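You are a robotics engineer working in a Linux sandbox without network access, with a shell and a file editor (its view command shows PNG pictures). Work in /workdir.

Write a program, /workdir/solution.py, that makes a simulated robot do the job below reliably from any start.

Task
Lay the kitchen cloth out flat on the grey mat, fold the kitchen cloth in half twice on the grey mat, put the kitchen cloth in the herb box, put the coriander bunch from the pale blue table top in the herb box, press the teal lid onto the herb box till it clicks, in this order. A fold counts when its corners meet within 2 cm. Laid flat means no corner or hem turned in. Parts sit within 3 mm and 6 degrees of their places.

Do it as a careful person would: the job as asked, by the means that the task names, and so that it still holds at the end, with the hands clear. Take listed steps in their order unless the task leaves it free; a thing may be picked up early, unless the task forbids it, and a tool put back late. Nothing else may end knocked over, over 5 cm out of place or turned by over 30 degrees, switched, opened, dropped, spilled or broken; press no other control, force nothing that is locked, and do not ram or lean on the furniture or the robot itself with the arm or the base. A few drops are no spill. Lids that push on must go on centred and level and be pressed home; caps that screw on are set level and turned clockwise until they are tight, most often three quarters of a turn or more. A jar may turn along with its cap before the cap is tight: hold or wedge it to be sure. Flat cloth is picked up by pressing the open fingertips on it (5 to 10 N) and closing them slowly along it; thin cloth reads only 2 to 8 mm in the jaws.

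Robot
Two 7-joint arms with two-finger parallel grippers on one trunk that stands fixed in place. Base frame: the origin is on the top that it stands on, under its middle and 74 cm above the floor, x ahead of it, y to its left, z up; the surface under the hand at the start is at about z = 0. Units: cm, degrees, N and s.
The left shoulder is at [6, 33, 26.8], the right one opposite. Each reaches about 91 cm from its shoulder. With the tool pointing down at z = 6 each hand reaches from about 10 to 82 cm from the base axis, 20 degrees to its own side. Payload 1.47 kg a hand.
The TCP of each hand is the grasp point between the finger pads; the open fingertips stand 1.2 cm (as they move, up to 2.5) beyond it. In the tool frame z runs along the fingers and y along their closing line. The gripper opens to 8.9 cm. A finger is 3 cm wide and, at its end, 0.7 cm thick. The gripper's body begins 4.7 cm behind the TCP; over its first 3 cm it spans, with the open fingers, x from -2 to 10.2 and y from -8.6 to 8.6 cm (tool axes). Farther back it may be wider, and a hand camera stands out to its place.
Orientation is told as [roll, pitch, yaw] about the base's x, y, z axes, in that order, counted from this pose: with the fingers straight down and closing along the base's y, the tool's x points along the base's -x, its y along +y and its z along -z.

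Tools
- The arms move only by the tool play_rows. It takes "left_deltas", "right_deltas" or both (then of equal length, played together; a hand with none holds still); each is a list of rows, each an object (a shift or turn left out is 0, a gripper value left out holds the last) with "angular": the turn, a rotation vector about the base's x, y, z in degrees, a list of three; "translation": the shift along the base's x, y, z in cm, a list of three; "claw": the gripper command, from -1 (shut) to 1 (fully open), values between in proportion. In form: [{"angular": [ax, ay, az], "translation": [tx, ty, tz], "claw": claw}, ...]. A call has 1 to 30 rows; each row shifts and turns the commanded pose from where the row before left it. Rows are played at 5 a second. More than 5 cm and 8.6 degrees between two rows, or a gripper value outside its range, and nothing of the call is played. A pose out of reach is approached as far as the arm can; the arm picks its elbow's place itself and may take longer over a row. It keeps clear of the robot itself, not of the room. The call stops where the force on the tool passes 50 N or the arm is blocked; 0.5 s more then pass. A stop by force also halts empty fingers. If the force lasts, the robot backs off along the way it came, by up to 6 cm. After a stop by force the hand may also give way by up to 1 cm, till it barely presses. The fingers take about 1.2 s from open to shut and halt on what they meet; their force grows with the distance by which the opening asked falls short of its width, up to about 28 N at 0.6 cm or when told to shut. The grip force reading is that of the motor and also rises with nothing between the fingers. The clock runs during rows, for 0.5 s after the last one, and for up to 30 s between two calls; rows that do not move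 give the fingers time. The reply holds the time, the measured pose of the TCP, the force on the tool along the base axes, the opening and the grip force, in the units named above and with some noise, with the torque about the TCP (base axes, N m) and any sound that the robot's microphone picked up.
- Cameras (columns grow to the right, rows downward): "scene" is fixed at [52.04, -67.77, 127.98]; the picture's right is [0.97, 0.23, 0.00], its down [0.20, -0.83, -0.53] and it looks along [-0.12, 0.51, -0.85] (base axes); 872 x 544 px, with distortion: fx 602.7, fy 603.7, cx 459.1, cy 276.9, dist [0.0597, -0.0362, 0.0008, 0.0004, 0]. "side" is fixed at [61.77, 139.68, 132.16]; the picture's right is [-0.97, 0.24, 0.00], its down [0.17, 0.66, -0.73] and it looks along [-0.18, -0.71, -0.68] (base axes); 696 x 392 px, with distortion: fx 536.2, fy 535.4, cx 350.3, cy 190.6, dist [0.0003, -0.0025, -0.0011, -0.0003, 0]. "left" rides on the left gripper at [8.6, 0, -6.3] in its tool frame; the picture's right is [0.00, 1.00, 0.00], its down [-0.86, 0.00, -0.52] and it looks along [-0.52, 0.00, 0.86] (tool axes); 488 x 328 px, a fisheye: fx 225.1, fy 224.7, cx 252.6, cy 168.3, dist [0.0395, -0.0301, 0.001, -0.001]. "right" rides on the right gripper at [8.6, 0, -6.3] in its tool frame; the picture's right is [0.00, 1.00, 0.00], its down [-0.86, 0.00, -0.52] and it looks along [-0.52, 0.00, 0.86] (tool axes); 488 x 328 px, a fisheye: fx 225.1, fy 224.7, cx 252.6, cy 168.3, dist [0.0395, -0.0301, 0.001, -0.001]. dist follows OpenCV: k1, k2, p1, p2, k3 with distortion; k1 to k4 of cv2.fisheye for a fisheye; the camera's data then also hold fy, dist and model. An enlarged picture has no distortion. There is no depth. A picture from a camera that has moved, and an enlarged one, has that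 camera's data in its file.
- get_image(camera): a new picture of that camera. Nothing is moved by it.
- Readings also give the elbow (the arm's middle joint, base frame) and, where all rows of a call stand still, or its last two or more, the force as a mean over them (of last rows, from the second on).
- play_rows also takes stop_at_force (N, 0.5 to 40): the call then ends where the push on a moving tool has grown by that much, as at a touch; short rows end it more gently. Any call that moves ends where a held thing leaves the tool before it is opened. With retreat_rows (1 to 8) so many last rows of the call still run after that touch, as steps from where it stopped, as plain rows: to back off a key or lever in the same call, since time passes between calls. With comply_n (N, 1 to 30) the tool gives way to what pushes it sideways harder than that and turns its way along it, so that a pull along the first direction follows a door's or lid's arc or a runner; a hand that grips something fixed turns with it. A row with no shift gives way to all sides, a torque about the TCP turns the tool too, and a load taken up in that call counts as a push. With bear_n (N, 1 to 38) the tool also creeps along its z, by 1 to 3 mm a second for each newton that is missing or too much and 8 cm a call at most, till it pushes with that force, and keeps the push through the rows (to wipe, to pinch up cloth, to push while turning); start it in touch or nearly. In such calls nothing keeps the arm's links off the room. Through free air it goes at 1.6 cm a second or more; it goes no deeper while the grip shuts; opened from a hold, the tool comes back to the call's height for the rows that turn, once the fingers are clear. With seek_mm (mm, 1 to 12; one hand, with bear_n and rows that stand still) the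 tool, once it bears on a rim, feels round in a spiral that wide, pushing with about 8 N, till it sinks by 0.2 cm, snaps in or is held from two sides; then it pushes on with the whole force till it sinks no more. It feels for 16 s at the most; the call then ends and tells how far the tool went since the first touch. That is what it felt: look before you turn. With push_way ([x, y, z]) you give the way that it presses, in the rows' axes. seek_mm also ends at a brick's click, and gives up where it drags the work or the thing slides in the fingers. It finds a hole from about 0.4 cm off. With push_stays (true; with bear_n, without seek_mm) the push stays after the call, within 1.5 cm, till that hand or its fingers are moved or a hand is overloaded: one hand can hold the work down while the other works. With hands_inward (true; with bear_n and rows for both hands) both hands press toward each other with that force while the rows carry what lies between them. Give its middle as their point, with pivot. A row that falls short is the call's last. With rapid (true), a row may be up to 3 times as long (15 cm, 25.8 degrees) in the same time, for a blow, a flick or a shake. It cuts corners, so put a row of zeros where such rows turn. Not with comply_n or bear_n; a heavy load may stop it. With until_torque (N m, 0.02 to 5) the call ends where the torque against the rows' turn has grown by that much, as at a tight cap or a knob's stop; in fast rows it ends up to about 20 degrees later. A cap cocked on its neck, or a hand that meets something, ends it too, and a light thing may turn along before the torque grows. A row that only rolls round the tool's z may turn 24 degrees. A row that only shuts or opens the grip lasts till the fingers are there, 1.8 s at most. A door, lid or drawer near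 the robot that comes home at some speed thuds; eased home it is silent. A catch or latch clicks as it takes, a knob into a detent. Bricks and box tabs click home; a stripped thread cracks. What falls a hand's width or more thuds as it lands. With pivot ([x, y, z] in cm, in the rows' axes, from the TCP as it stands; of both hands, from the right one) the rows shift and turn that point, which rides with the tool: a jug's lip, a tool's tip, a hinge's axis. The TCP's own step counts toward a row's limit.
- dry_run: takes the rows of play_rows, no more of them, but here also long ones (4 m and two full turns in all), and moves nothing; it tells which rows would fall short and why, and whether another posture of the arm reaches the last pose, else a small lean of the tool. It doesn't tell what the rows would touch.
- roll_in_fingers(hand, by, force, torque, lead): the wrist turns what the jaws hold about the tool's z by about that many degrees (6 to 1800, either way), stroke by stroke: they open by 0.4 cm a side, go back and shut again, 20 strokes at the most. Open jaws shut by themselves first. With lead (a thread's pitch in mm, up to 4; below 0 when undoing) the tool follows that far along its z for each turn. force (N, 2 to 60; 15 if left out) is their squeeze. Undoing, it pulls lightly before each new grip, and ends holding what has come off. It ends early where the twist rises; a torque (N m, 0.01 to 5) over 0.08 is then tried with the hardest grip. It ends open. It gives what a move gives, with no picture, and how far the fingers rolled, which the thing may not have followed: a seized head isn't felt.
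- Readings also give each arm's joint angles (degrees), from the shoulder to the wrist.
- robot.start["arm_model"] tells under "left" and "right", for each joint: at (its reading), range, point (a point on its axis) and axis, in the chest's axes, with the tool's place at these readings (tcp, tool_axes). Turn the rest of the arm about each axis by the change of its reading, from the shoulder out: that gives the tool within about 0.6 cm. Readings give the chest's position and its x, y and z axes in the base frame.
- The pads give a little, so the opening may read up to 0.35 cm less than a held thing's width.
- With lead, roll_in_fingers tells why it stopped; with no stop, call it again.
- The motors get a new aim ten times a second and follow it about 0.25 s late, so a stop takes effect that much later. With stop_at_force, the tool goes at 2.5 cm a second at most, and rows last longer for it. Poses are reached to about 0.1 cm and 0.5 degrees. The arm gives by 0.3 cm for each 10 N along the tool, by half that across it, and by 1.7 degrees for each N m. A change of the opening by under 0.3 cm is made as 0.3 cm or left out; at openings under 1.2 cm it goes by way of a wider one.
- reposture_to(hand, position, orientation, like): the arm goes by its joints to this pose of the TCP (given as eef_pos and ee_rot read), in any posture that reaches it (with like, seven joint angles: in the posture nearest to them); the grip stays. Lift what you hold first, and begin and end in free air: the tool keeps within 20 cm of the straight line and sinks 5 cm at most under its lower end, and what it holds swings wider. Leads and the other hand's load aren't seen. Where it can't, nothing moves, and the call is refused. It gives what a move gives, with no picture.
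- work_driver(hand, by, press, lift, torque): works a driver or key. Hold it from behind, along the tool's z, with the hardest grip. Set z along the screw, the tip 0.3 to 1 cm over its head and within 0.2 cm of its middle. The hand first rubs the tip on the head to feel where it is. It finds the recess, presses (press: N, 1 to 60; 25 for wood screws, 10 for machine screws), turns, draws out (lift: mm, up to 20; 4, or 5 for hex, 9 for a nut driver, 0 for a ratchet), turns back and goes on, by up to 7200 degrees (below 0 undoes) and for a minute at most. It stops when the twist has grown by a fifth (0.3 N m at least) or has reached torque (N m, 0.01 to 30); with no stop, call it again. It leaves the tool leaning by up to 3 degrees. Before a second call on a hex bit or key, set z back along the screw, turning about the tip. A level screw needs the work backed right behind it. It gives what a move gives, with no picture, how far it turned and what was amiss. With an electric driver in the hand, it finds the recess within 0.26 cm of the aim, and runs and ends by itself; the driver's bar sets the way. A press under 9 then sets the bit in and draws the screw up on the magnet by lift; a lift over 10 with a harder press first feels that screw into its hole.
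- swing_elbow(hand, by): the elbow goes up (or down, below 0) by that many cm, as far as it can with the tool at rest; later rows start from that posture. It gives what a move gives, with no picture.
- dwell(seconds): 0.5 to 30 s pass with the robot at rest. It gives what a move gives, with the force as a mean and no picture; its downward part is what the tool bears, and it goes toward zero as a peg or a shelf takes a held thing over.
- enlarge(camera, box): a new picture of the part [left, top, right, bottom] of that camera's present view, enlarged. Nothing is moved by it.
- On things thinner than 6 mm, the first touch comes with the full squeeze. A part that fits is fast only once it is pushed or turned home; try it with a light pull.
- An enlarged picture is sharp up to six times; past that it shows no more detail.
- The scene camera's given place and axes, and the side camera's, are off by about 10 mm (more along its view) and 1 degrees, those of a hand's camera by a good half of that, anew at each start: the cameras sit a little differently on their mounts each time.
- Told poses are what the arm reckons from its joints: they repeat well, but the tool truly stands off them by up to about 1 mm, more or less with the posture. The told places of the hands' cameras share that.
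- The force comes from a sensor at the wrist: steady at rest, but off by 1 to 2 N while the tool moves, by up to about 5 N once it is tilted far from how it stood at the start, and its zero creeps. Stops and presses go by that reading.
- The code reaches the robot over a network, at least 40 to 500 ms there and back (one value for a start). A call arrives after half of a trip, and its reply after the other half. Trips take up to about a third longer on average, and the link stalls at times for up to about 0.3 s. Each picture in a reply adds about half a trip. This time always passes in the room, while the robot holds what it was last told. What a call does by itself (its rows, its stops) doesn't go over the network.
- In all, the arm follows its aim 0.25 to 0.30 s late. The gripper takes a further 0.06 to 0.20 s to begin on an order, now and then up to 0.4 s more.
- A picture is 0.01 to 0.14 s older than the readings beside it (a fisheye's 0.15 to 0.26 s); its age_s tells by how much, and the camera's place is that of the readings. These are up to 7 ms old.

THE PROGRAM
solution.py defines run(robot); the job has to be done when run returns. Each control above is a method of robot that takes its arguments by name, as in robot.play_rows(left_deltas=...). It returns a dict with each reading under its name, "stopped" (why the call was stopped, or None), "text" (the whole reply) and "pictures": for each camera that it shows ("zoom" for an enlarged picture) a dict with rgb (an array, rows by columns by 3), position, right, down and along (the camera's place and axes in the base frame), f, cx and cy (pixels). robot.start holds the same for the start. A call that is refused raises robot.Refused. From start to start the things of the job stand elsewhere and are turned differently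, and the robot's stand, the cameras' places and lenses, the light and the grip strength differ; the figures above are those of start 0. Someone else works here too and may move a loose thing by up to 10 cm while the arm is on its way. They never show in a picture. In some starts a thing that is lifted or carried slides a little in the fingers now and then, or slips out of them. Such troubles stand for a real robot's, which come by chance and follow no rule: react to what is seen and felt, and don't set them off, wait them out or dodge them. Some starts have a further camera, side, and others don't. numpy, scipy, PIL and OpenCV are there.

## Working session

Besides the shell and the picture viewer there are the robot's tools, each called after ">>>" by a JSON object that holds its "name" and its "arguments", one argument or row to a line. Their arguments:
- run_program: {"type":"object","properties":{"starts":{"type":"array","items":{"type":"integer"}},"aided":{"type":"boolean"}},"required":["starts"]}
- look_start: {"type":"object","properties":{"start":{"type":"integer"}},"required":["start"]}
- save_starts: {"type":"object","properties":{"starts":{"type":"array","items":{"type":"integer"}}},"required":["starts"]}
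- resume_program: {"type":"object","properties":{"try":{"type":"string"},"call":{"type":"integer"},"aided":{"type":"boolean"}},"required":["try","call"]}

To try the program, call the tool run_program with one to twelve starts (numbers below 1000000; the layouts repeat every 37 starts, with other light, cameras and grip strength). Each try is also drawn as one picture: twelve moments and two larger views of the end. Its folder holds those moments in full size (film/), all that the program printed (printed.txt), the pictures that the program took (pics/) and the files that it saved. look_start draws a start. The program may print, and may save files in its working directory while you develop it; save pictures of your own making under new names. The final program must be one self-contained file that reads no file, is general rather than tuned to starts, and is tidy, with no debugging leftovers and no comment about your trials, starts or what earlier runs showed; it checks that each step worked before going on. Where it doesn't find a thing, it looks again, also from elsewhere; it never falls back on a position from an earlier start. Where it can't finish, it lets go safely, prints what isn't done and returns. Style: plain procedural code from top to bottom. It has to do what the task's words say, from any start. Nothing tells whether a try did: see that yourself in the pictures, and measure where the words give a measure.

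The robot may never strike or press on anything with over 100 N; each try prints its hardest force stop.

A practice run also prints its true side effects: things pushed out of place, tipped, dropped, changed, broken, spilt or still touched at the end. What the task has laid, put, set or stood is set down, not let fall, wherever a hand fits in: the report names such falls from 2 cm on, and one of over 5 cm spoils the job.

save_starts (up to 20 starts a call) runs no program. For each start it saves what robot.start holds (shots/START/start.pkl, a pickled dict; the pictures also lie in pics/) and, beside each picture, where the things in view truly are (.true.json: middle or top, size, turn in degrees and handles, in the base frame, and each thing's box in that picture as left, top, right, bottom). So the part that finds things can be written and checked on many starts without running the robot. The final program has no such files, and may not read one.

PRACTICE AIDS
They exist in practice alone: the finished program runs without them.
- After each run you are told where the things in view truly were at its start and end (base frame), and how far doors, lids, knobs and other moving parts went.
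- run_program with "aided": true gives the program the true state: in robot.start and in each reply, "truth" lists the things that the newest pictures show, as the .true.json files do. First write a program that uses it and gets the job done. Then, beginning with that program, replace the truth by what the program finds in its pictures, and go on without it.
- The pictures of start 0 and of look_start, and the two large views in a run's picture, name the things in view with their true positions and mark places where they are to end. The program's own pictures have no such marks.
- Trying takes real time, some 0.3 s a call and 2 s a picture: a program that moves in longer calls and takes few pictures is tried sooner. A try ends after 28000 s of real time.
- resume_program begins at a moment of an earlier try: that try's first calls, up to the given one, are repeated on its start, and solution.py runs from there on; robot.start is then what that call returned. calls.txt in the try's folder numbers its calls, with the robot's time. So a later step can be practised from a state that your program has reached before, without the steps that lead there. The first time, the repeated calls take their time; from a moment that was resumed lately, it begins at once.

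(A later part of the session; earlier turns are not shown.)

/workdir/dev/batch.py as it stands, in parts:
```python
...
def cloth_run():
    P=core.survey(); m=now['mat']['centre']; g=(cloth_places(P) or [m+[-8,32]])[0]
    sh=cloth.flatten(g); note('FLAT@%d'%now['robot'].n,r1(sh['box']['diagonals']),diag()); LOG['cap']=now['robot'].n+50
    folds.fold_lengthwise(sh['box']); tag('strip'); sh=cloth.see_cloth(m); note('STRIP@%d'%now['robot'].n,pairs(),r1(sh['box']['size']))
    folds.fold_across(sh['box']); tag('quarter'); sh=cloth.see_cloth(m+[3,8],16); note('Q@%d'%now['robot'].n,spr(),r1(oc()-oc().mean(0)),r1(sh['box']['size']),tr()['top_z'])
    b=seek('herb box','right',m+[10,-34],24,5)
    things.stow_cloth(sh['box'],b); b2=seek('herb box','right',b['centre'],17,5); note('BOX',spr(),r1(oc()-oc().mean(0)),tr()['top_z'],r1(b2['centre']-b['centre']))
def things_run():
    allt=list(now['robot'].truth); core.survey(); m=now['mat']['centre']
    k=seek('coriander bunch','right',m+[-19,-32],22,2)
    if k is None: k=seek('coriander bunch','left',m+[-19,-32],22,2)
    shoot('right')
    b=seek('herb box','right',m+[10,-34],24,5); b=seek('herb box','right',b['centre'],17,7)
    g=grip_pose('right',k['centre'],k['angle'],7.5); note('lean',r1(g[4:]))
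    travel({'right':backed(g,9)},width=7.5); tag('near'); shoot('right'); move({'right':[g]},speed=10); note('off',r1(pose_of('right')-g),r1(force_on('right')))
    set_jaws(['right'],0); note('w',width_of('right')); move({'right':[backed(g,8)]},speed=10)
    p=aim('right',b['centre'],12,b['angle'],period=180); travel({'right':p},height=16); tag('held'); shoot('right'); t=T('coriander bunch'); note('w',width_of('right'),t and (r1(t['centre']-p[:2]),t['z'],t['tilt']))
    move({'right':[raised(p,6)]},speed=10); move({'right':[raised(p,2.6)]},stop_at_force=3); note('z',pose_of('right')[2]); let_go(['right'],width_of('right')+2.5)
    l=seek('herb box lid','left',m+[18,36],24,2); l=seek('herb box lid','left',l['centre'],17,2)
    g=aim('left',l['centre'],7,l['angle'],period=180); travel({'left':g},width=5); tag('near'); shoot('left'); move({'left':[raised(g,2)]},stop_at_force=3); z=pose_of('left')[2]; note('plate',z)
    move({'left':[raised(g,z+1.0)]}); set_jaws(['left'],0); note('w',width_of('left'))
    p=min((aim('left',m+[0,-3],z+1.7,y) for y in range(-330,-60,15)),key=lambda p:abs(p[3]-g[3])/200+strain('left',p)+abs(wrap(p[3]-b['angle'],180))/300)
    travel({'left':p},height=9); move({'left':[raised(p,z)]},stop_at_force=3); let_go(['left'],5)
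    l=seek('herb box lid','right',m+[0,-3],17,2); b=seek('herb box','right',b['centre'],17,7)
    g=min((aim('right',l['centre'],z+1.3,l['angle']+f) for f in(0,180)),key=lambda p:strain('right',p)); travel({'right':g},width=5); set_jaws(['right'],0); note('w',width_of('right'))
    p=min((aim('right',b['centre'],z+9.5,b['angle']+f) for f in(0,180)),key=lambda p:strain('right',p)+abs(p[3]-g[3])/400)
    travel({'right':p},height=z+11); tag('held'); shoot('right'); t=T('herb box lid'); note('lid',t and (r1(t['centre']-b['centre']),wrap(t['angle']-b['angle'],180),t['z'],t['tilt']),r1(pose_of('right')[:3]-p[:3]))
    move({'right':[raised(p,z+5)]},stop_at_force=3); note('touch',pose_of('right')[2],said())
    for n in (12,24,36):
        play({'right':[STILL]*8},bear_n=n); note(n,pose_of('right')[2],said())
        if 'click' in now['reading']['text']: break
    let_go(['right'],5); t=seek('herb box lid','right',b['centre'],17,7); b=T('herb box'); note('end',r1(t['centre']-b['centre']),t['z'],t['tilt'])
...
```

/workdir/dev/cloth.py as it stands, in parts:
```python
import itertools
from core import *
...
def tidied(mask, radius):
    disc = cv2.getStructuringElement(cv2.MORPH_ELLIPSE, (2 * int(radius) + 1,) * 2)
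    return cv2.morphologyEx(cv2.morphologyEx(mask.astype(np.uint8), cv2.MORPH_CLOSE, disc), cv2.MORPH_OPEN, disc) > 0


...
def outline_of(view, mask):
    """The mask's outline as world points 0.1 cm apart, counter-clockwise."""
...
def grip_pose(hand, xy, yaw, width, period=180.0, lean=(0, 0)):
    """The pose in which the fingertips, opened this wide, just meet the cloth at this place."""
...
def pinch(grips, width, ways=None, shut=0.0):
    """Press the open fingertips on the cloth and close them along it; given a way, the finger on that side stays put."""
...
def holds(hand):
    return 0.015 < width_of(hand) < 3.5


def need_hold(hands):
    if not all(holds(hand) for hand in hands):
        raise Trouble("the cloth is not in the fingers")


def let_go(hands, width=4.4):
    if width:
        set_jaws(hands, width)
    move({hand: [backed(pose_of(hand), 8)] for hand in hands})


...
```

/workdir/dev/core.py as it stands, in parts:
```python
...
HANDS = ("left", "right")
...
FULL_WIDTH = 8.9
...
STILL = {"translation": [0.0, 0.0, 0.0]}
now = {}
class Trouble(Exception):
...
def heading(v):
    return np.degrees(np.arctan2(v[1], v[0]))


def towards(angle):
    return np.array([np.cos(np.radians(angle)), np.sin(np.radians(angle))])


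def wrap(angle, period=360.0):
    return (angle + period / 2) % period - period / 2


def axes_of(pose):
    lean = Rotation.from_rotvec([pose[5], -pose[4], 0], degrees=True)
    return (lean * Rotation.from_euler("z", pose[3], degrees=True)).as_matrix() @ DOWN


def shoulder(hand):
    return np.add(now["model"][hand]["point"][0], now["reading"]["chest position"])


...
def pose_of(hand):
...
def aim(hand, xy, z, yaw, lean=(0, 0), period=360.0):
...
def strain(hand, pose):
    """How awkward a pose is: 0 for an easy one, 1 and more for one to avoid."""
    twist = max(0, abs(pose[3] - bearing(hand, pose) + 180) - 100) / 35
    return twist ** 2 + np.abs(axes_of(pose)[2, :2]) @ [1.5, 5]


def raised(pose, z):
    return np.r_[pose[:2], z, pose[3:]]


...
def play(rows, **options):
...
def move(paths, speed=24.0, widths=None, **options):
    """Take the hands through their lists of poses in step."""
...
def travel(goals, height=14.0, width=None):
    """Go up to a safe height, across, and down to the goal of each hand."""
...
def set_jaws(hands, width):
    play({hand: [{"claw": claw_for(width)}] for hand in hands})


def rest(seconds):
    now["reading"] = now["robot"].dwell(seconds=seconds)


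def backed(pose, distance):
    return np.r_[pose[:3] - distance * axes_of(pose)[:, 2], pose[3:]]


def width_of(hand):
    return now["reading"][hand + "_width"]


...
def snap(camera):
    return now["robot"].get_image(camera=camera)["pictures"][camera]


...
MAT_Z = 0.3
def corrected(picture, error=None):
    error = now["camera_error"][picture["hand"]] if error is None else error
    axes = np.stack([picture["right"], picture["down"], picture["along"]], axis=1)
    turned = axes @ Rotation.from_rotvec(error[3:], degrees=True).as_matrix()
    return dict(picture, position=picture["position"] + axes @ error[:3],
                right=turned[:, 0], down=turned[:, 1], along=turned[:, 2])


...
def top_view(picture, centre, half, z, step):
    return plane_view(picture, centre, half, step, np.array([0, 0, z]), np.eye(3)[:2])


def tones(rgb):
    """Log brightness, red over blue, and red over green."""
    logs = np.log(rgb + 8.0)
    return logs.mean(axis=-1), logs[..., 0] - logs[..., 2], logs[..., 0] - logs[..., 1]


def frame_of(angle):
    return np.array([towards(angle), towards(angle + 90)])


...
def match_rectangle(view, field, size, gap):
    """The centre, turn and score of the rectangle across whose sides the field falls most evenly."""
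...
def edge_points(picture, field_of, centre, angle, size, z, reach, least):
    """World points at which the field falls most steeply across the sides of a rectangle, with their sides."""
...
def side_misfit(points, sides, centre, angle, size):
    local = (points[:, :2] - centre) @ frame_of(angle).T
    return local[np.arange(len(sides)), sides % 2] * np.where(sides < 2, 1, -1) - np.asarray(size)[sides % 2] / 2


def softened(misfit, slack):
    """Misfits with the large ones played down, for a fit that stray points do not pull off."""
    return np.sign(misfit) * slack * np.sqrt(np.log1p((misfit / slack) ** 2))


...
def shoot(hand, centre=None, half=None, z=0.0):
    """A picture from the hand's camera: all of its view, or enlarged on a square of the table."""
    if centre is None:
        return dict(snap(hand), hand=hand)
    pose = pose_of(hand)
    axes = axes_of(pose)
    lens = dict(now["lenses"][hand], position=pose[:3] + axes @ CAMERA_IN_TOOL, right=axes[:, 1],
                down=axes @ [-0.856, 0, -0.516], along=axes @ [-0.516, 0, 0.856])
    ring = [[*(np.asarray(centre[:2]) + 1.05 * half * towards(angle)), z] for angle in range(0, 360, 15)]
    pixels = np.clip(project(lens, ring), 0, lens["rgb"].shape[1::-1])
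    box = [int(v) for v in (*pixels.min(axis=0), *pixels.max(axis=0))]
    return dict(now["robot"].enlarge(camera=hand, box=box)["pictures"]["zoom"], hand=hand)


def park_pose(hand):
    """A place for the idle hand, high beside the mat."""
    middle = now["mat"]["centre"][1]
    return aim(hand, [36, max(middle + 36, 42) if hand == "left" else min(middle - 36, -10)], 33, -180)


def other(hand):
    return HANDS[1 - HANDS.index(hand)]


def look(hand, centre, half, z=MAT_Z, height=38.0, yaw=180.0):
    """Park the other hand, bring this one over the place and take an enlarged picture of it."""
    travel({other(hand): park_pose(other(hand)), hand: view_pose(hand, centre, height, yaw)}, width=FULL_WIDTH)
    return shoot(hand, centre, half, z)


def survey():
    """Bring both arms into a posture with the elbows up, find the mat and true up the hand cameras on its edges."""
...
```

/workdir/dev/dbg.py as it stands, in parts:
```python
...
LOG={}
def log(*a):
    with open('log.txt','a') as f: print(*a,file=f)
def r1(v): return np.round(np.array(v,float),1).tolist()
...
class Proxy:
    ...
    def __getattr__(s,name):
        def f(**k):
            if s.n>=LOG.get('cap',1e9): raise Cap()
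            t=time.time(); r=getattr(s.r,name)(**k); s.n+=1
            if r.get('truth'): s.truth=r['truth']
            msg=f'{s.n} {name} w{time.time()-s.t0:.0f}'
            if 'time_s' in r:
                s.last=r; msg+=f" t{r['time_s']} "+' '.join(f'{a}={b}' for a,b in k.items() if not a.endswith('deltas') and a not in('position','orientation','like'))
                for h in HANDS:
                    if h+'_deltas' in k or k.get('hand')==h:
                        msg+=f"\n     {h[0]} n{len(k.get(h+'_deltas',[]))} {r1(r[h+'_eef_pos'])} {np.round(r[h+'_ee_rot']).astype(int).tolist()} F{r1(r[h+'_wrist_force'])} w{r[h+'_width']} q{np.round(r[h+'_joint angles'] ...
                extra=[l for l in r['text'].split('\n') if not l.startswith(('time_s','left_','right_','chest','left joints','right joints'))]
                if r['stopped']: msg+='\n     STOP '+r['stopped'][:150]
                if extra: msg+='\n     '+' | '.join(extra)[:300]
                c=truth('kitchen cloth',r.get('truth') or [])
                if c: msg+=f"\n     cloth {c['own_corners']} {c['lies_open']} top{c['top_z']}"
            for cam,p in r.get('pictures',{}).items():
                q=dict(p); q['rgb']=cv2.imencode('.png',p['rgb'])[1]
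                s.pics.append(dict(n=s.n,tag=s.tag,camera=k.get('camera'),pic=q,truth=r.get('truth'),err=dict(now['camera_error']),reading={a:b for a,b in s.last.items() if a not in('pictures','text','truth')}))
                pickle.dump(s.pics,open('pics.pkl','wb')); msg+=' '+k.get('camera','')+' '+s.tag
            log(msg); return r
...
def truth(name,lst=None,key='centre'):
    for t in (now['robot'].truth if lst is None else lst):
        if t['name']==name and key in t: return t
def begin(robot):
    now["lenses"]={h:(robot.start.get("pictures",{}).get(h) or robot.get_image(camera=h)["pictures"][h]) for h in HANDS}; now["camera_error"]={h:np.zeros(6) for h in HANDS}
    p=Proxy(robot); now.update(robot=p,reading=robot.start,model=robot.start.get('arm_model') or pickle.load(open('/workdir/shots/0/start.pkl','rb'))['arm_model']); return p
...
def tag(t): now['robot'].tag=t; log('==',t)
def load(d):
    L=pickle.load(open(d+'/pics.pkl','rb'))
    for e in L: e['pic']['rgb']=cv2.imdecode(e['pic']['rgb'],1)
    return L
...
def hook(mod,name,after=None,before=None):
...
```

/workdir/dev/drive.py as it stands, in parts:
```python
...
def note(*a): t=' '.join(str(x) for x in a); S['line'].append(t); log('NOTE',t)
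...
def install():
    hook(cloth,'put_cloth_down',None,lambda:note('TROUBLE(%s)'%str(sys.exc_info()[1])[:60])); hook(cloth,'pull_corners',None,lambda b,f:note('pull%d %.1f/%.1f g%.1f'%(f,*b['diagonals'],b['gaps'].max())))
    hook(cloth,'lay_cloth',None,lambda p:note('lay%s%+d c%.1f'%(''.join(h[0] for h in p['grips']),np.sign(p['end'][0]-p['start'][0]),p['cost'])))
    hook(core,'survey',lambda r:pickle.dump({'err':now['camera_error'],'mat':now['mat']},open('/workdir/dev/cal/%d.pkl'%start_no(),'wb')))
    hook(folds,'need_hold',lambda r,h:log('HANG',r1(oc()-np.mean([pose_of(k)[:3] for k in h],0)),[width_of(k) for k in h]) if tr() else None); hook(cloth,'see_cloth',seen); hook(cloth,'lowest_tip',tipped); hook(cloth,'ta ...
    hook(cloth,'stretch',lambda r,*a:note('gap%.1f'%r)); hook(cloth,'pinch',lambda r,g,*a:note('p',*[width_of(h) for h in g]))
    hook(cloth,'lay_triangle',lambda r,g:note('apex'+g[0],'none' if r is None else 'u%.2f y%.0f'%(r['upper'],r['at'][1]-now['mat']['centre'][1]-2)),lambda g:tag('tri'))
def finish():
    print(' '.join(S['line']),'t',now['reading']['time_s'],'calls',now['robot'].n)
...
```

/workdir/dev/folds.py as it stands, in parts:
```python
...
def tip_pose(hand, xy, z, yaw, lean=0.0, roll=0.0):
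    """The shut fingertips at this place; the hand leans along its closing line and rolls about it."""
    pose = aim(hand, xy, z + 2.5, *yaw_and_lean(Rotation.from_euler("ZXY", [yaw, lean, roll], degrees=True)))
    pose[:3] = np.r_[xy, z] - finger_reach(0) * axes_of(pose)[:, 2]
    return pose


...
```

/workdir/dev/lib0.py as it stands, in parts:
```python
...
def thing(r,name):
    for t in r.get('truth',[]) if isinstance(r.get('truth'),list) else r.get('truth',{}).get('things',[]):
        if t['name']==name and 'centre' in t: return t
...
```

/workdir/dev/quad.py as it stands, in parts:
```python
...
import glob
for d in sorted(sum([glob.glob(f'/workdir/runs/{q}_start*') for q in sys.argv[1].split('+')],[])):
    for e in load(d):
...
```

View /tmp/m.png

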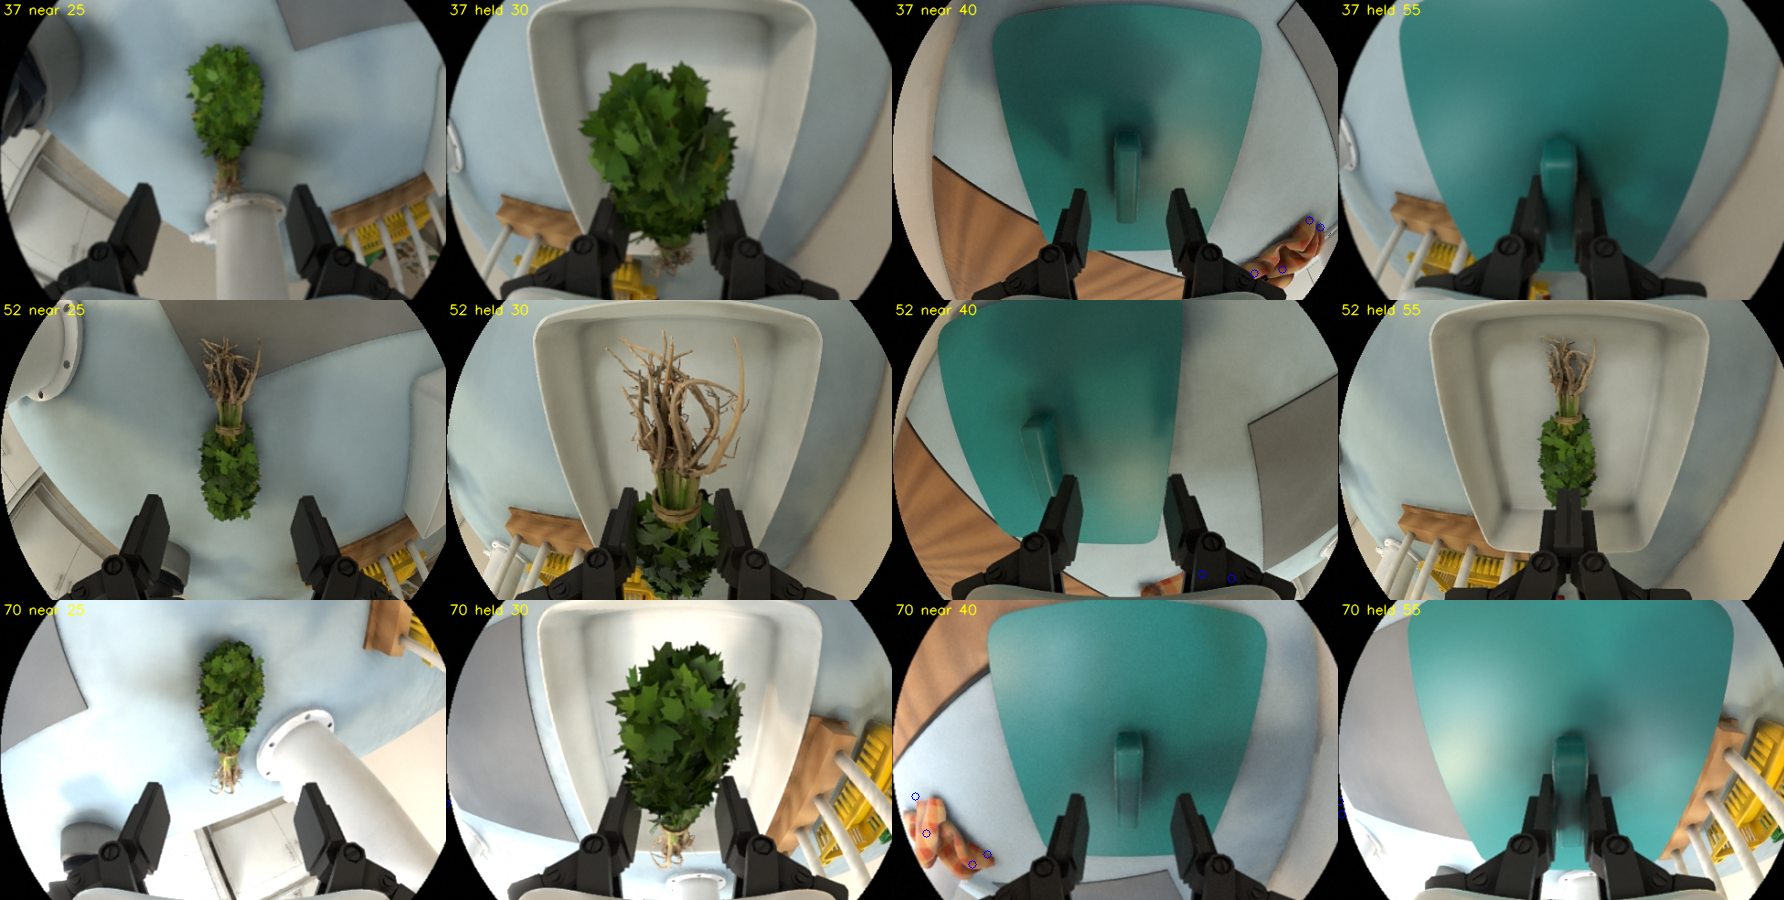

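```bash
cd /workdir/dev; python3 - <<'E'
import re
s=open('core.py').read()
s=s.replace('''    if centre is None:
        return dict(snap(hand), hand=hand)''','''    if half is None:
        return dict(snap(hand), hand=hand)''')
s=s.replace('def look(hand, centre, half, z=MAT_Z','def look(hand, centre, half=None, z=MAT_Z').replace("take an enlarged picture of it","take a picture of it")
open('core.py','w').write(s)
E
cat > sight.py <<'E'
from folds import *

BOX_SIZE = (22.6, 17.6)
BOX_Z = 7.0
LID_SIZE = (22.8, 17.8)
LID_Z = 1.4
BUNCH_Z = 1.9


def box_field(rgb):
    """High on the cream rim of the box and low on what lies around it."""
    light, warm, _ = tones(rgb)
    return (light + np.where(warm < 0.35, 1.5 * warm, 1.05 - 1.5 * warm)) / 0.2


def find_box(picture, guess, half):
    """The middle and the turn of the box's rim, or None."""
    view = top_view(picture, guess, half, BOX_Z, 0.4)
    centre, angle, score = match_rectangle(view, cv2.GaussianBlur(box_field(view["rgb"]), (0, 0), 0.6), BOX_SIZE, 0.6)
    values, size = np.r_[centre, angle, 1.0], np.array(BOX_SIZE)

    def misfit(values):
        return np.r_[softened(side_misfit(points, sides, values[:2], values[2], values[3] * size), 0.08), 5 * (values[3] - 1)]

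    for reach in (1.0, 0.6):
        points, sides = edge_points(picture, box_field, values[:2], values[2], values[3] * size, BOX_Z, reach, 0.25)
        values = optimize.least_squares(misfit, values, x_scale="jac").x
    support = np.sort(np.bincount(sides[np.abs(misfit(values)[:-1]) < 0.1], minlength=4))
    if support[1] < 8 or support.sum() < 60 or abs(values[3] - 1) > 0.04:
        return None
    return {"centre": values[:2], "angle": values[2], "score": score, "support": support, "scale": values[3]}


def find_lid(picture, guess, half):
    """The pose of the lid's plate, which may lie aslant, or None."""
    view = top_view(picture, guess, half + 12, LID_Z, 0.15)
    _, warm, red = tones(cv2.GaussianBlur(view["rgb"], (0, 0), 0.8))
    labels, count = ndimage.label(tidied(view["seen"] & (red < -0.33) & (warm < -0.25), 3))
    if not count:
        return None
    mask = ndimage.binary_fill_holes(labels == 1 + np.bincount(labels.ravel())[1:].argmax())
    outline = outline_of(view, mask)[::3]
    centre, size, angle = cv2.minAreaRect(outline.astype(np.float32))
    free = ndimage.distance_transform_edt(np.pad(view["seen"], 1))[1:-1, 1:-1] * view["step"]
    outline = outline[ndimage.map_coordinates(free, ((outline - view["xy"][0, 0]) / view["step"]).T, order=1) > 0.7]
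    if min(size) < 12 or len(outline) < 100:
        return None
    rays = np.c_[outline, np.full(len(outline), LID_Z)] - picture["position"]

    def misfit(pose, slack):
        axes = axes_of(pose)
        start, ways = (picture["position"] - pose[:3]) @ axes, rays @ axes
        beyond = np.abs(start[:2] - ways[:, :2] * start[2] / ways[:, 2:]) - np.divide(LID_SIZE, 2) + 1.8
        outside = np.linalg.norm(np.maximum(beyond, 0), axis=1) + np.minimum(beyond.max(axis=1), 0) - 1.8
        return np.r_[softened(outside, slack), 0.02 * pose[4:]]

    pose = np.r_[centre, LID_Z, angle + 90 * (size[0] < size[1]), 0, 0]
    for slack in (2.0, 0.15):
        pose = optimize.least_squares(misfit, pose, args=(slack,), x_scale="jac").x
    if np.median(np.abs(misfit(pose, 1.0))) > 0.2 or not -1 < pose[2] < 12:
        return None
    return {"centre": pose[:2], "z": pose[2], "angle": pose[3], "lean": pose[4:], "fit": np.median(np.abs(misfit(pose, 1.0)))}


def find_bunch(picture, guess, half, z=BUNCH_Z):
    """The coriander's middle and its way from the stalks to the leaves, or None."""
    view = top_view(picture, guess, half + 6, z, 0.15)
    _, warm, red = tones(cv2.GaussianBlur(view["rgb"], (0, 0), 1.0))
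    green = view["seen"] & (warm - red > 0.4) & (red < -0.05) & (warm > 0.1)
    labels, count = ndimage.label(tidied(green, 3))
    found = []
    for index in range(1, count + 1):
        leaves = view["xy"][labels == index]
        middle = leaves.mean(axis=0)
        spread, axes = np.linalg.svd((leaves - middle) / np.sqrt(len(leaves)), full_matrices=False)[1:]
        if len(leaves) < 400:
            continue
        along, across = np.moveaxis((view["xy"] - middle) @ axes.T, -1, 0)
        stalks = [np.mean((warm - red)[(np.abs(across) < 0.8) & (np.abs(along + 6.5 * sign) < 1.2)]) for sign in (1, -1)]
        way = axes[0] * np.sign(stalks[0] - stalks[1])
        misfit = np.abs(np.log(spread / [2.6, 1.35])).sum()
        if misfit < 0.8:
            found.append({"centre": middle - 3 * way, "angle": heading(way), "misfit": misfit, "stalks": stalks, "skew": np.mean(((leaves - middle) @ way) ** 3)})
    return min(found, key=lambda bunch: bunch["misfit"], default=None)
E
cat > vtest.py <<'E'
from dbg import *
from sight import *
import glob,sys
what=sys.argv[1]; tags=sys.argv[2].split(',')
name={'box':'herb box','lid':'herb box lid','bunch':'coriander bunch'}[what]
for d in sorted(sum([glob.glob(f'/workdir/runs/{q}_start*') for q in sys.argv[3].split('+')],[])):
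    out=[]
    for e in load(d):
        if e['tag'] not in tags: continue
        p=dict(e['pic'],hand=e['camera']); p=corrected(p,e['err'][e['camera']])
        t=truth(name,e['truth'] or [])
        c=np.array(t['centre'][:2]) if t else p['position'][:2]
        r={'box':find_box,'lid':find_lid,'bunch':find_bunch}[what](p,c+[3,-4],14 if t else 36)
        if r is None: out.append('%d:%s'%(e['n'],'MISS' if t else '-')); continue
        if not t: out.append('%d:FALSE %s'%(e['n'],r)); continue
        x={'box':lambda:'%.3f %s'%(r['scale'],r['support']),'lid':lambda:'z%.2f %s f%.2f'%(r['z']-t['centre'][2]+.4,r1(r['lean']),r['fit']),'bunch':lambda:'m%.1f %s sk%.1f'%(r['misfit'],np.round(r['stalks'],2),r['skew'])}[what]()
        out.append('%d:%s %.1f %s'%(e['n'],np.round(r['centre']-c,2),wrap(r['angle']-t['yaw']-180,360 if what=='bunch' else 180),x))
    if out: print(d[-7:],' | '.join(out).replace('  ',' '))
E
python3 vtest.py box held,bunch 097; python3 vtest.py lid lid,near 097 | sed 's/25:[A-Z-]* |//'; python3 vtest.py bunch bunch,near,box 097 | cut -c1-330
```

```text
start37 18:MISS | 19:MISS | 30:[ 0.11 -1.96] -0.6 1.011 [ 6 17 17 20] | 55:MISS
start40 18:MISS | 19:MISS | 30:MISS
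start44 18:MISS | 19:MISS | 30:MISS | 55:MISS
start52 18:MISS | 19:MISS | 30:MISS | 55:[-0.04 -1.43] 0.2 1.001 [12 18 18 21]
start56 18:MISS | 19:MISS | 30:MISS
start59 18:MISS | 19:MISS | 30:MISS | 55:MISS
start60 18:MISS | 19:MISS | 30:MISS | 56:MISS
start66 18:MISS | 19:[ 1.4 -2.89] -89.8 0.987 [ 0 15 25 29] | 30:MISS
start68 18:MISS | 19:MISS | 30:MISS | 55:MISS
start69 18:MISS | 19:MISS | 31:MISS | 56:MISS
start70 18:MISS | 19:MISS | 30:MISS | 55:MISS
start71 18:MISS | 19:MISS | 30:MISS | 55:MISS
start37  36:[0.13 0.06] -0.6 z-0.30 [2.0, -0.9] f0.03 | 38:[0.09 0.05] -0.7 z-0.28 [1.9, -0.9] f0.02 | 40:[ 13.63 -12.69] -2.0 z2.37 [-56.6, -11.2] f0.02 | 49:[ 0.08 -0.1 ] 0.0 z-0.13 [0.9, -0.3] f0.03 | 63:[-0.  -0.09] -0.2 z-0.34 [2.1, -0.5] f0.02
start40  36:[0.09 0.1 ] 0.1 z-0.21 [0.3, -0.8] f0.03 | 38:[0.1 0.08] 0.1 z-0.21 [0.4, -0.5] f0.03 | 40:[7.66 5.97] 38.9 z1.06 [-54.9, -1.0] f0.06 | 49:[ 0.17 -0.14] -0.1 z-0.20 [-0.2, -1.0] f0.03
start44  36:[ 0.06 -0.07] -0.3 z-0.43 [0.8, -1.4] f0.02 | 38:[-0.02 -0.11] -0.3 z-0.37 [1.4, -0.7] f0.02 | 40:[-0.92 -4.81] 0.3 z5.85 [-10.5, 55.5] f0.02 | 49:[-0.02 -0.26] 0.3 z-0.17 [1.6, 0.3] f0.02 | 63:[ 0.02 -0.2 ] 0.2 z-0.27 [0.8, -0.9] f0.02
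start52  36:[0.1 0.11] 0.3 z-0.40 [-0.5, -0.3] f0.01 | 38:[0.06 0.05] 0.4 z-0.49 [0.1, 0.5] f0.02 | 40:[-1.39 2.44] -4.2 z6.39 [-21.3, -35.5] f0.05 | 49:MISS | 63:MISS
start56  36:[ 0.1 -0.03] 0.3 z-0.45 [0.8, -0.8] f0.03 | 38:[ 0.04 -0.07] 0.2 z-0.38 [0.5, -1.0] f0.03 | 40:[0.07 0.03] 0.2 z-0.36 [0.8, -0.6] f0.09
start59  36:[ 0.02 -0.04] 0.6 z-0.63 [0.2, -0.3] f0.01 | 38:[-0.12 -0.25] 0.6 z-0.79 [0.4, 0.6] f0.03 | 40:[ 2.52 -3.93] -2.4 z5.35 [-43.4, 33.4] f0.05 | 49:[-0.22 -0.1 ] 0.0 z-0.48 [-0.2, 0.2] f0.00 | 63:[-0.41 -0.1 ] -0.0 z-0.68 [-1.2, -0.3] f0.03
start60  36:[ 0.27 -0.02] 0.4 z-0.33 [0.3, -0.3] f0.02 | 38:[ 0.21 -0.24] 0.3 z-0.51 [0.7, 0.2] f0.02 | 40:MISS | 49:MISS | 64:MISS
start66  36:[0.2 0.09] 0.0 z-0.01 [0.5, -0.7] f0.02 | 38:[0.07 0.06] -0.0 z-0.12 [0.9, 0.1] f0.02 | 40:[10.84 -6.95] 27.2 z-0.76 [-54.8, 46.0] f0.01
start68  36:[ 0.03 -0.06] -0.0 z-0.27 [0.0, -0.5] f0.01 | 38:[-0.02 -0.1 ] -0.1 z-0.34 [1.5, -0.2] f0.02 | 40:[13.62 -8.07] 28.9 z1.60 [-45.7, -27.6] f0.05 | 49:[ 0.02 -0.34] 0.1 z-0.34 [1.2, -0.7] f0.02 | 63:[-0.04 -0.28] 0.2 z-0.40 [0.5, 0.0] f0.01
start69  37:[ 0.03 -0.18] -0.1 z-0.52 [-0.4, -0.5] f0.01 | 39:[ 0.03 -0.19] -0.0 z-0.52 [-0.4, -0.1] f0.01 | 41:MISS | 50:[ 0.03 -0.13] -0.2 z-0.31 [-0.8, -0.9] f0.01 | 64:[-0.09 -0.09] 0.4 z-0.46 [1.2, -0.6] f0.02
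start70  36:[ 0.17 -0.06] 0.3 z-0.46 [0.8, -0.2] f0.01 | 38:[ 0.24 -0.07] 0.2 z-0.17 [0.5, -0.4] f0.01 | 40:[10.43 5.32] -56.1 z0.69 [-49.0, 18.1] f0.05 | 49:[ 0.23 -0.2 ] -0.4 z-0.24 [-0.5, -1.3] f0.02 | 63:[-0.07 -0.24] 0.2 z-0.37 [0.5, -0.4] f0.03
start71  36:[-0.02 0.14] -0.4 z-0.21 [0.0, -0.1] f0.01 | 38:[-0.03 0.05] -0.4 z-0.19 [-0.1, 0.0] f0.01 | 40:MISS | 49:[0.04 0.19] -0.1 z-0.42 [-1.5, -1.5] f0.01 | 63:[-0.06 0.2 ] 0.2 z-0.48 [0.4, -0.6] f0.02
start37 18:[ 0.26 -0.19] 3.3 m0.0 [ 0.52 -0.01] sk0.4 | 19:[ 0.22 -0.14] 2.7 m0.0 [ 0.52 -0.01] sk0.3 | 21:[-0.41 -1.05] -10.2 m0.5 [0.37 0.16] sk0.9 | 23:MISS | 25:[0.16 0.03] 0.8 m0.1 [ 0.63 -0.01] sk-1.3 | 40:MISS | 51:[0.22 0.04] 2.6 m0.0 [0.56 0.06] sk-0.1
start40 18:[ 0.02 -0.42] 1.6 m0.0 [0.05 0.62] sk-0.4 | 19:[ 0.08 -0.33] 1.5 m0.0 [0.05 0.61] sk-0.4 | 21:[ 0.3 -0.24] -0.8 m0.1 [0.03 0.58] sk-1.2 | 23:MISS | 25:[ 0.4 -0.73] -3.2 m0.1 [0.07 0.66] sk0.5 | 40:MISS | 51:[ 0.06 -0.49] 1.8 m0.1 [0.66 0.15] sk-0.2
start44 18:[-0.  -0.13] 3.5 m0.1 [0.01 0.53] sk0.7 | 19:[ 0.16 -0.04] 3.4 m0.0 [0.01 0.51] sk0.8 | 21:[-4.53 0.04] -168.0 m0.2 [0.3 0.16] sk2.6 | 23:MISS | 25:[-0.26 0.34] 6.9 m0.1 [0.05 0.51] sk1.1 | 40:MISS | 51:[ 0.02 -0.21] 0.9 m0.0 [0.1 0.6] sk-0.4
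start52 18:[-0.21 0.15] 1.9 m0.1 [0.08 0.6 ] sk-0.6 | 19:[-0.11 0.24] 1.0 m0.0 [0.59 0.08] sk-0.8 | 21:[0.3 0.07] -2.3 m0.2 [0.06 0.56] sk-1.4 | 23:MISS | 25:[-0.26 -0.15] 0.5 m0.1 [0.07 0.65] sk-0.1 | 40:MISS | 51:[-0.17 0.11] 1.3 m0.1 [0.61 0.12] sk-0.3
start56 18:[ 0.57 -0.57] -3.8 m0.1 [0.04 0.42] sk-4.5 | 19:[ 0.63 -0.41] -4.1 m0.1 [0.04 0.37] sk-3.5 | 21:[-0.26 -1.23] 10.1 m0.4 [0.03 0.16] sk0.3 | 23:MISS | 25:[ 0.07 -0.67] -1.1 m0.1 [0.75 0.07] sk0.9 | 40:MISS
start59 18:[-0.36 -0.27] 1.9 m0.0 [0.68 0.04] sk-0.1 | 19:[-0.16 -0.19] 2.3 m0.0 [0.64 0.03] sk-0.2 | 21:[-0.03 -0.23] -1.0 m0.1 [0.65 0.06] sk0.1 | 23:MISS | 25:[-0.12 0.05] -0.1 m0.0 [0.71 0.05] sk-0.9 | 40:MISS | 51:[-0.26 -0.17] 1.1 m0.0 [0.59 0.08] sk-0.3
start60 18:[-0.28 -0.08] 3.5 m0.1 [-0.  0.53] sk0.6 | 19:[-0.14 0.01] 2.7 m0.0 [-0.  0.53] sk0.6 | 21:[0.25 0.02] 3.0 m0.1 [0.02 0.47] sk0.2 | 23:MISS | 25:[-0.6  0.42] 7.0 m0.1 [0.06 0.54] sk0.4 | 40:MISS | 51:[-0.44 -0.08] 3.6 m0.1 [0.43 0.1 ] sk1.8
start66 18:[ 0.01 -0.03] 0.6 m0.0 [-0.04 0.54] sk-1.0 | 19:[0.01 0.11] 0.9 m0.0 [-0.04 0.5 ] sk-0.8 | 21:[0.27 0.03] 2.0 m0.0 [-0.03 0.47] sk-1.2 | 23:[-0.19 -0.08] 1.8 m0.1 [-0.03 0.49] sk-1.1 | 25:[-0.01 0.04] 1.4 m0.0 [-0.03 0.54] sk-1.9 | 40:MISS
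start68 18:[-0.23 -0.49] -0.2 m0.0 [0.03 0.57] sk-0.4 | 19:[-0.09 -0.36] -0.4 m0.0 [0.04 0.55] sk-0.3 | 21:MISS | 23:MISS | 25:[-0.57 -0.24] 5.2 m0.1 [0.1 0.53] sk0.6 | 40:MISS | 51:[-0.21 -0.31] 1.1 m0.0 [0.09 0.64] sk-0.3
start69 18:[ 0.06 -0.18] 0.1 m0.0 [0.64 0.03] sk-1.2 | 19:[ 0.08 -0.1 ] 0.4 m0.1 [0.6 0.03] sk-1.0 | 21:[ 1.15 -0.16] -2.2 m0.1 [0.68 0.04] sk0.2 | 23:MISS | 25:[ 0.23 -0.08] -2.0 m0.1 [0.58 0.04] sk0.3 | 41:MISS | 52:[ 0.13 -0.03] 1.9 m0.0 [0.1 0.61] sk0.2
start70 18:[-0.1 -0.34] -0.1 m0.0 [ 0.5 -0.02] sk-1.0 | 19:[ 0.05 -0.2 ] 0.1 m0.0 [ 0.5 -0.02] sk-1.1 | 21:[ 0.66 -0.45] 0.3 m0.1 [0.56 0. ] sk-1.6 | 23:[ 1.49 -0.33] -2.9 m0.4 [ 0.83 -0. ] sk0.6 | 25:[ 0.25 -0.33] 2.6 m0.1 [ 0.45 -0.01] sk-2.0 | 40:MISS | 51:[ 0.08 -0.29] 2.0 m0.1 [0.56 0.06] sk-0.3
start71 18:[0.01 0.36] 2.3 m0.1 [0.05 0.55] sk0.5 | 19:[0.11 0.44] 2.5 m0.1 [0.05 0.5 ] sk0.5 | 21:[0.63 0.62] 9.1 m0.1 [0.05 0.37] sk0.6 | 23:[ 0.61 -1.55] -32.9 m0.5 [0.08 0.06] sk1.5 | 25:[0.22 0.73] 6.1 m0.1 [0.08 0.54] sk0.6 | 40:MISS | 51:[-0.24 0.41] 1.6 m0.1 [0.12 0.68] sk-0.1
```

```bash
cd /workdir/dev; python3 - <<'E'
s=open('sight.py').read()
s=s.replace('LID_Z = 1.4','LID_Z = 1.1').replace(', "score": score, "support": support, "scale": values[3]}','}').replace('centre, angle, score = match_rectangle(view, cv2','centre, angle, _ = match_rectangle(view, cv2')
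s=s.replace(', "fit": np.median(np.abs(misfit(pose, 1.0)))}','}').replace(', "stalks": stalks, "skew": np.mean(((leaves - middle) @ way) ** 3)})','})')
s=s.replace('''        spread, axes = np.linalg.svd((leaves - middle) / np.sqrt(len(leaves)), full_matrices=False)[1:]
        if len(leaves) < 400:
            continue
''','''        if len(leaves) < 400:
            continue
        spread, axes = np.linalg.svd((leaves - middle) / np.sqrt(len(leaves)), full_matrices=False)[1:]
''').replace('if misfit < 0.8:','if misfit < 0.7:').replace('def find_bunch(picture, guess, half, z=BUNCH_Z)','def find_bunch(picture, guess, half)').replace('half + 6, z, 0.15','half + 6, BUNCH_Z, 0.15')
s=s.replace("if np.median(np.abs(misfit(pose, 1.0))) > 0.2 or not -1 < pose[2] < 12:","if np.median(np.abs(misfit(pose, 1.0))) > 0.15 or not -0.5 < pose[2] < 12 or np.linalg.norm(pose[4:]) > 45:")
s=s.replace("len(outline) < 100","len(outline) < 150")
open('sight.py','w').write(s)
s=open('dbg.py').read()
s=s.replace("w{r[h+'_width']} q","w{r[h+'_width']} g{r[h+'_gripper_force']} q").replace("'left joints','right joints'))]\n","'left joints','right joints','stopped in'))]\n")
open('dbg.py','w').write(s)
E
cat > things.py <<'E'
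from sight import *

HOVER = 13.0


def hand_for(xy):
    return "left" if xy[1] > now["mat"]["centre"][1] - 10 else "right"


def reaches(hand, xy):
    """Whether the hand can work at this place with its fingers straight down."""
    return 28 < np.linalg.norm(xy - shoulder(hand)[:2]) < 68


def scout(finder, guess, name):
    """Look for a thing from high up: first where it is expected, then all round the mat."""
    around = now["mat"]["centre"] + np.array([[10, -32], [15, 35], [-16, -28], [0, 0], [-10, 35], [18, -15]])
    for place in (guess, *around):
        found = finder(corrected(look(hand_for(place), place)), place, 26)
        if found:
            return found
    raise Trouble(f"the {name} is not to be seen")


def close_in(hand, finder, found, hover_for):
    """Hover over a thing with the hand open, and follow it until a picture from there confirms its place."""
    for _ in range(4):
        travel({other(hand): park_pose(other(hand)), hand: hover_for(found)}, height=17, width=FULL_WIDTH)
        before, found = found, finder(corrected(shoot(hand)), found["centre"], 11)
        if not found:
            break
        if np.linalg.norm(found["centre"] - before["centre"]) < 1.2:
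            return found
    raise Trouble("a thing is no longer where it was seen")


def easiest(hand, thing, z, lean=(0, 0), near=None):
    """The easier of the two poses over a thing with the jaws across it; with near, a small turn from that yaw counts too."""
    poses = [aim(hand, thing["centre"], z, thing["angle"] + flip, lean) for flip in (0, 180)]
    return min(poses, key=lambda pose: strain(hand, pose) + (0 if near is None else abs(pose[3] - near) / 400))


def need_grip(hand, least, most):
    if not least < width_of(hand) < most:
        raise Trouble("a thing is not in the fingers")


def lower(hand, z, force=3.0):
    """Go straight down to this height at most, and stop at a touch."""
    move({hand: [raised(pose_of(hand), z)]}, stop_at_force=force)


def let_go_safely():
    """Set down whatever a hand still holds, right where it is, and take the hands up."""
    for hand in HANDS:
        if holds(hand):
            lower(hand, 2.8)
            set_jaws([hand], min(width_of(hand) + 3, FULL_WIDTH))
        pose = pose_of(hand)
        if pose[2] < 17:
            move({hand: [aim(hand, pose, 19, pose[3], pose[4:])]}, speed=12)


def in_box(points, box, margin):
    local = np.abs((points - box["centre"]) @ frame_of(box["angle"]).T)
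    return np.all(local < np.divide(BOX_SIZE, 2) - margin)


def follow_box(hand, box):
    """The box as a hand that hovers over it with a load sees it; as it was known if the load hides it."""
    return find_box(corrected(shoot(hand)), box["centre"], 11) or box


def stow_cloth(piece, box):
    """Gather the folded cloth from its last fold and set it down in the box with its corners trailing."""
    inward = -towards(90 + wrap(piece["angle"] - 90, 180))
    place = piece["centre"] + (FULL_WIDTH - 0.6 - piece["size"][0] / 2) * inward
    plans = []
    for hand, turn, flip in itertools.product(HANDS, (90, -90), (0, 180)):
        way = towards(box["angle"] + flip)
        grip = grip_pose(hand, place, heading(inward) + turn, FULL_WIDTH, 360)
        path = [tip_pose(hand, box["centre"] - run * way, z, heading(way) + turn) for run, z in ((-7, 18), (-7, 9), (-2, 5), (0, 2))]
        plans.append((strain(hand, grip) + strain(hand, path[-1]) + abs(grip[3] - path[0][3]) / 400, hand, grip, path, way))
    _, hand, grip, path, way = min(plans, key=lambda plan: plan[0])
    travel({other(hand): park_pose(other(hand))})
    pinch({hand: grip}, FULL_WIDTH, {hand: inward})
    move({hand: [raised(grip, 20), path[0]]}, speed=14)
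    rest(1)
    need_hold([hand])
    move({hand: path[1:]}, speed=8)
    move({hand: [path[-1] - [*(2.5 * way), 1.2, 0, 0, 0]]}, speed=3, widths={hand: 5.5})
    let_go([hand], None)


def carry_bunch(bunch, box):
    """Take the coriander by its middle with the right hand and lay it along the middle of the box."""
    def grip_for(bunch):
        grips = [grip_pose("right", bunch["centre"], bunch["angle"] + flip, 7.5, 360) + [0, 0, 0.3, 0, 0, 0] for flip in (0, 180)]
        return min(grips, key=lambda grip: strain("right", grip) + 3 * in_box(grip[:2] + 10 * axes_of(grip)[:2, 0], box, -3))

    grip = grip_for(close_in("right", find_bunch, bunch, lambda bunch: backed(grip_for(bunch), 10)))
    move({"right": [backed(grip, 6)]}, speed=12, widths={"right": 7.5})
    move({"right": [grip]}, stop_at_force=6)
    set_jaws(["right"], 0)
    need_grip("right", 2.0, 6.0)
    move({"right": [backed(grip, 4)]}, speed=10)
    travel({"right": easiest("right", box, 17, near=grip[3])}, height=14)
    need_grip("right", 2.0, 6.0)
    box = follow_box("right", box)
    move({"right": [easiest("right", box, z, near=pose_of("right")[3]) for z in (15, 11)]}, speed=12)
    lower("right", 2.6, 4.0)
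    let_go(["right"], width_of("right") + 2.0)


def stow_bunch(box):
    """Put the coriander in the box, and again if a look does not show it inside; gives the box."""
    guess = now["mat"]["centre"] + [-16, -28]
    for _ in range(7):
        bunch = scout(find_bunch, guess, "coriander")
        box = scout(find_box, box["centre"], "box")
        if in_box(bunch["centre"] + np.outer([-7.5, 7.5], towards(bunch["angle"])), box, 0.3):
            return box
        try:
            carry_bunch(bunch, box)
            guess = box["centre"]
        except Trouble:
            let_go_safely()
            guess = (bunch["centre"] + box["centre"]) / 2
    raise Trouble("the coriander does not come to lie in the box")


def take_lid(hand, lid):
    """Feel for the lid's plate, take the handle just above it and lift; gives the height at which it would stand on the table."""
    def grip_for(lid):
        return easiest(hand, lid, lid["z"], lid["lean"] * (np.linalg.norm(lid["lean"]) > 5))

    grip = grip_for(close_in(hand, find_lid, lid, lambda lid: backed(grip_for(lid), HOVER)))
    move({hand: [backed(grip, 6)]}, speed=12, widths={hand: 5.0})
    move({hand: [backed(grip, 0.5)]}, stop_at_force=3)
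    move({hand: [backed(pose_of(hand), 0.8)]})
    set_jaws([hand], 0)
    need_grip(hand, 1.2, 2.2)
    pose = pose_of(hand)
    move({hand: [raised(pose, pose[2] + 2 + 0.2 * np.linalg.norm(pose[4:]))]}, speed=8)


def lid_spot(box):
    """A place on the mat, clear of the box, that both hands reach."""
    middle = now["mat"]["centre"]
    spots = middle + np.array(list(itertools.product((0, -3, 3), (0, -3, 3, -6, 6))))
    return max(spots, key=lambda spot: sum(reaches(hand, spot) for hand in HANDS) + min(np.linalg.norm(spot - box["centre"]), 31) / 4)


def bring_lid(hand, spot, yaw):
    """Carry the lid to a spot, turning and levelling it only once it is under way."""
    pose = pose_of(hand)
    move({hand: [aim(hand, pose[:2] + 0.5 * (spot - pose[:2]), pose[2], pose[3]), aim(hand, spot, pose[2], yaw)]}, speed=16)
    need_grip(hand, 1.2, 2.2)


def set_lid_down(hand, spot):
    bring_lid(hand, spot, easiest(hand, {"centre": spot, "angle": pose_of(hand)[3]}, 5, near=pose_of(hand)[3])[3])
    move({hand: [raised(pose_of(hand), 6.5)]}, speed=10)
    lower(hand, 3.0)
    let_go([hand], 5.0)


def press_lid(hand, box):
    """Set the held lid on the box and press it, harder and harder, until it clicks; if it does not, lift it off again."""
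    top = easiest(hand, box, BOX_Z + 7, near=pose_of(hand)[3])
    if np.linalg.norm(pose_of(hand)[:2] - box["centre"]) > 45:
        bring_lid(hand, lid_spot(box), top[3])
    move({hand: [raised(pose_of(hand), top[2]), top]}, speed=14)
    need_grip(hand, 1.2, 2.2)
    move({hand: [raised(top, top[2] - 1.5)]}, speed=6)
    lower(hand, BOX_Z + 2)
    for force in (14, 25, 34):
        need_grip(hand, 1.2, 2.2)
        play({hand: [STILL] * 8}, bear_n=force)
        if re.search(r"heard:.*(snap|click)", now["reading"]["text"]):
            let_go([hand], 5.0)
            return True
    move({hand: [top]}, speed=8)
    return False


def close_box(box):
    """Press the lid on the box; a lid that no one hand can bring there, or that does not click, goes by way of the mat."""
    guess = now["mat"]["centre"] + [15, 35]
    for _ in range(9):
        lid = scout(find_lid, guess, "lid")
        guess = lid_spot(box)
        hand = max(HANDS, key=lambda hand: 2 * reaches(hand, lid["centre"]) + reaches(hand, box["centre"])
                   + 0.5 * (hand == hand_for(lid["centre"])))
        closer = hand == "right" or reaches(hand, box["centre"])
        ready = closer and reaches(hand, lid["centre"]) and lid["z"] < 2.5
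        try:
            if ready:
                box = scout(find_box, box["centre"], "box")
                box = close_in(hand, find_box, box, lambda box: easiest(hand, box, BOX_Z + HOVER))
            take_lid(hand, lid)
            if ready and press_lid(hand, box):
                return box
            set_lid_down(hand, guess)
        except Trouble:
            let_go_safely()
    raise Trouble("the lid does not click on the box")
E
sed -i 's/^import itertools$/import itertools, re/' cloth.py
cat > tb.py <<'E'
import sys; sys.path.insert(0,'/workdir/dev')
from drive import *
def T(name):
    t=truth(name); return t and {'centre':np.array(t['centre'][:2]),'angle':t['yaw'],'z':t['centre'][2],'tilt':t.get('tilt')}
def err(name):
    def f(r,*a):
        t=T(name)
        log('FIND',name,r,t)
        if r is None: note(name.split()[-1]+':None')
        elif t and (np.linalg.norm(r['centre']-t['centre'])>.45 or t['tilt']>3): note(name.split()[-1],r1(r['centre']-t['centre']),'z',t['z'],'tilt',t['tilt'],r1(r.get('lean',0)))
    return f
def install2():
    hook(things,'find_box',err('herb box')); hook(things,'find_lid',err('herb box lid')); hook(things,'find_bunch',err('coriander bunch'))
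    hook(things,'let_go_safely',None,lambda:note('TROUBLE(%s)'%str(sys.exc_info()[1])[:60]))
    hook(things,'take_lid',None,lambda h,l:(note('take'+h[0]),tag('lid'))); hook(things,'carry_bunch',None,lambda *a:(note('carry'),tag('bunch')))
    hook(things,'press_lid',lambda r,*a:note('press',r)); hook(things,'lower',lambda r,h,*a:note('z%.1f'%pose_of(h)[2]))
def run(robot):
    robot=begin(robot); install(); install2(); LOG['cap']=200
    try:
        core.survey(); m=now['mat']['centre']
        b=things.scout(things.find_box,m+[10,-32],'box'); b=things.stow_bunch(b); note('IN'); things.close_box(b); look('right',b['centre']); note(T('herb box lid')['z'])
    except Cap: note('CAP')
    except Exception as e: note('EXC',repr(e)[:90]); log(traceback.format_exc())
    finish()
E
cp tb.py ../solution.py
```

```text
(no output)
```

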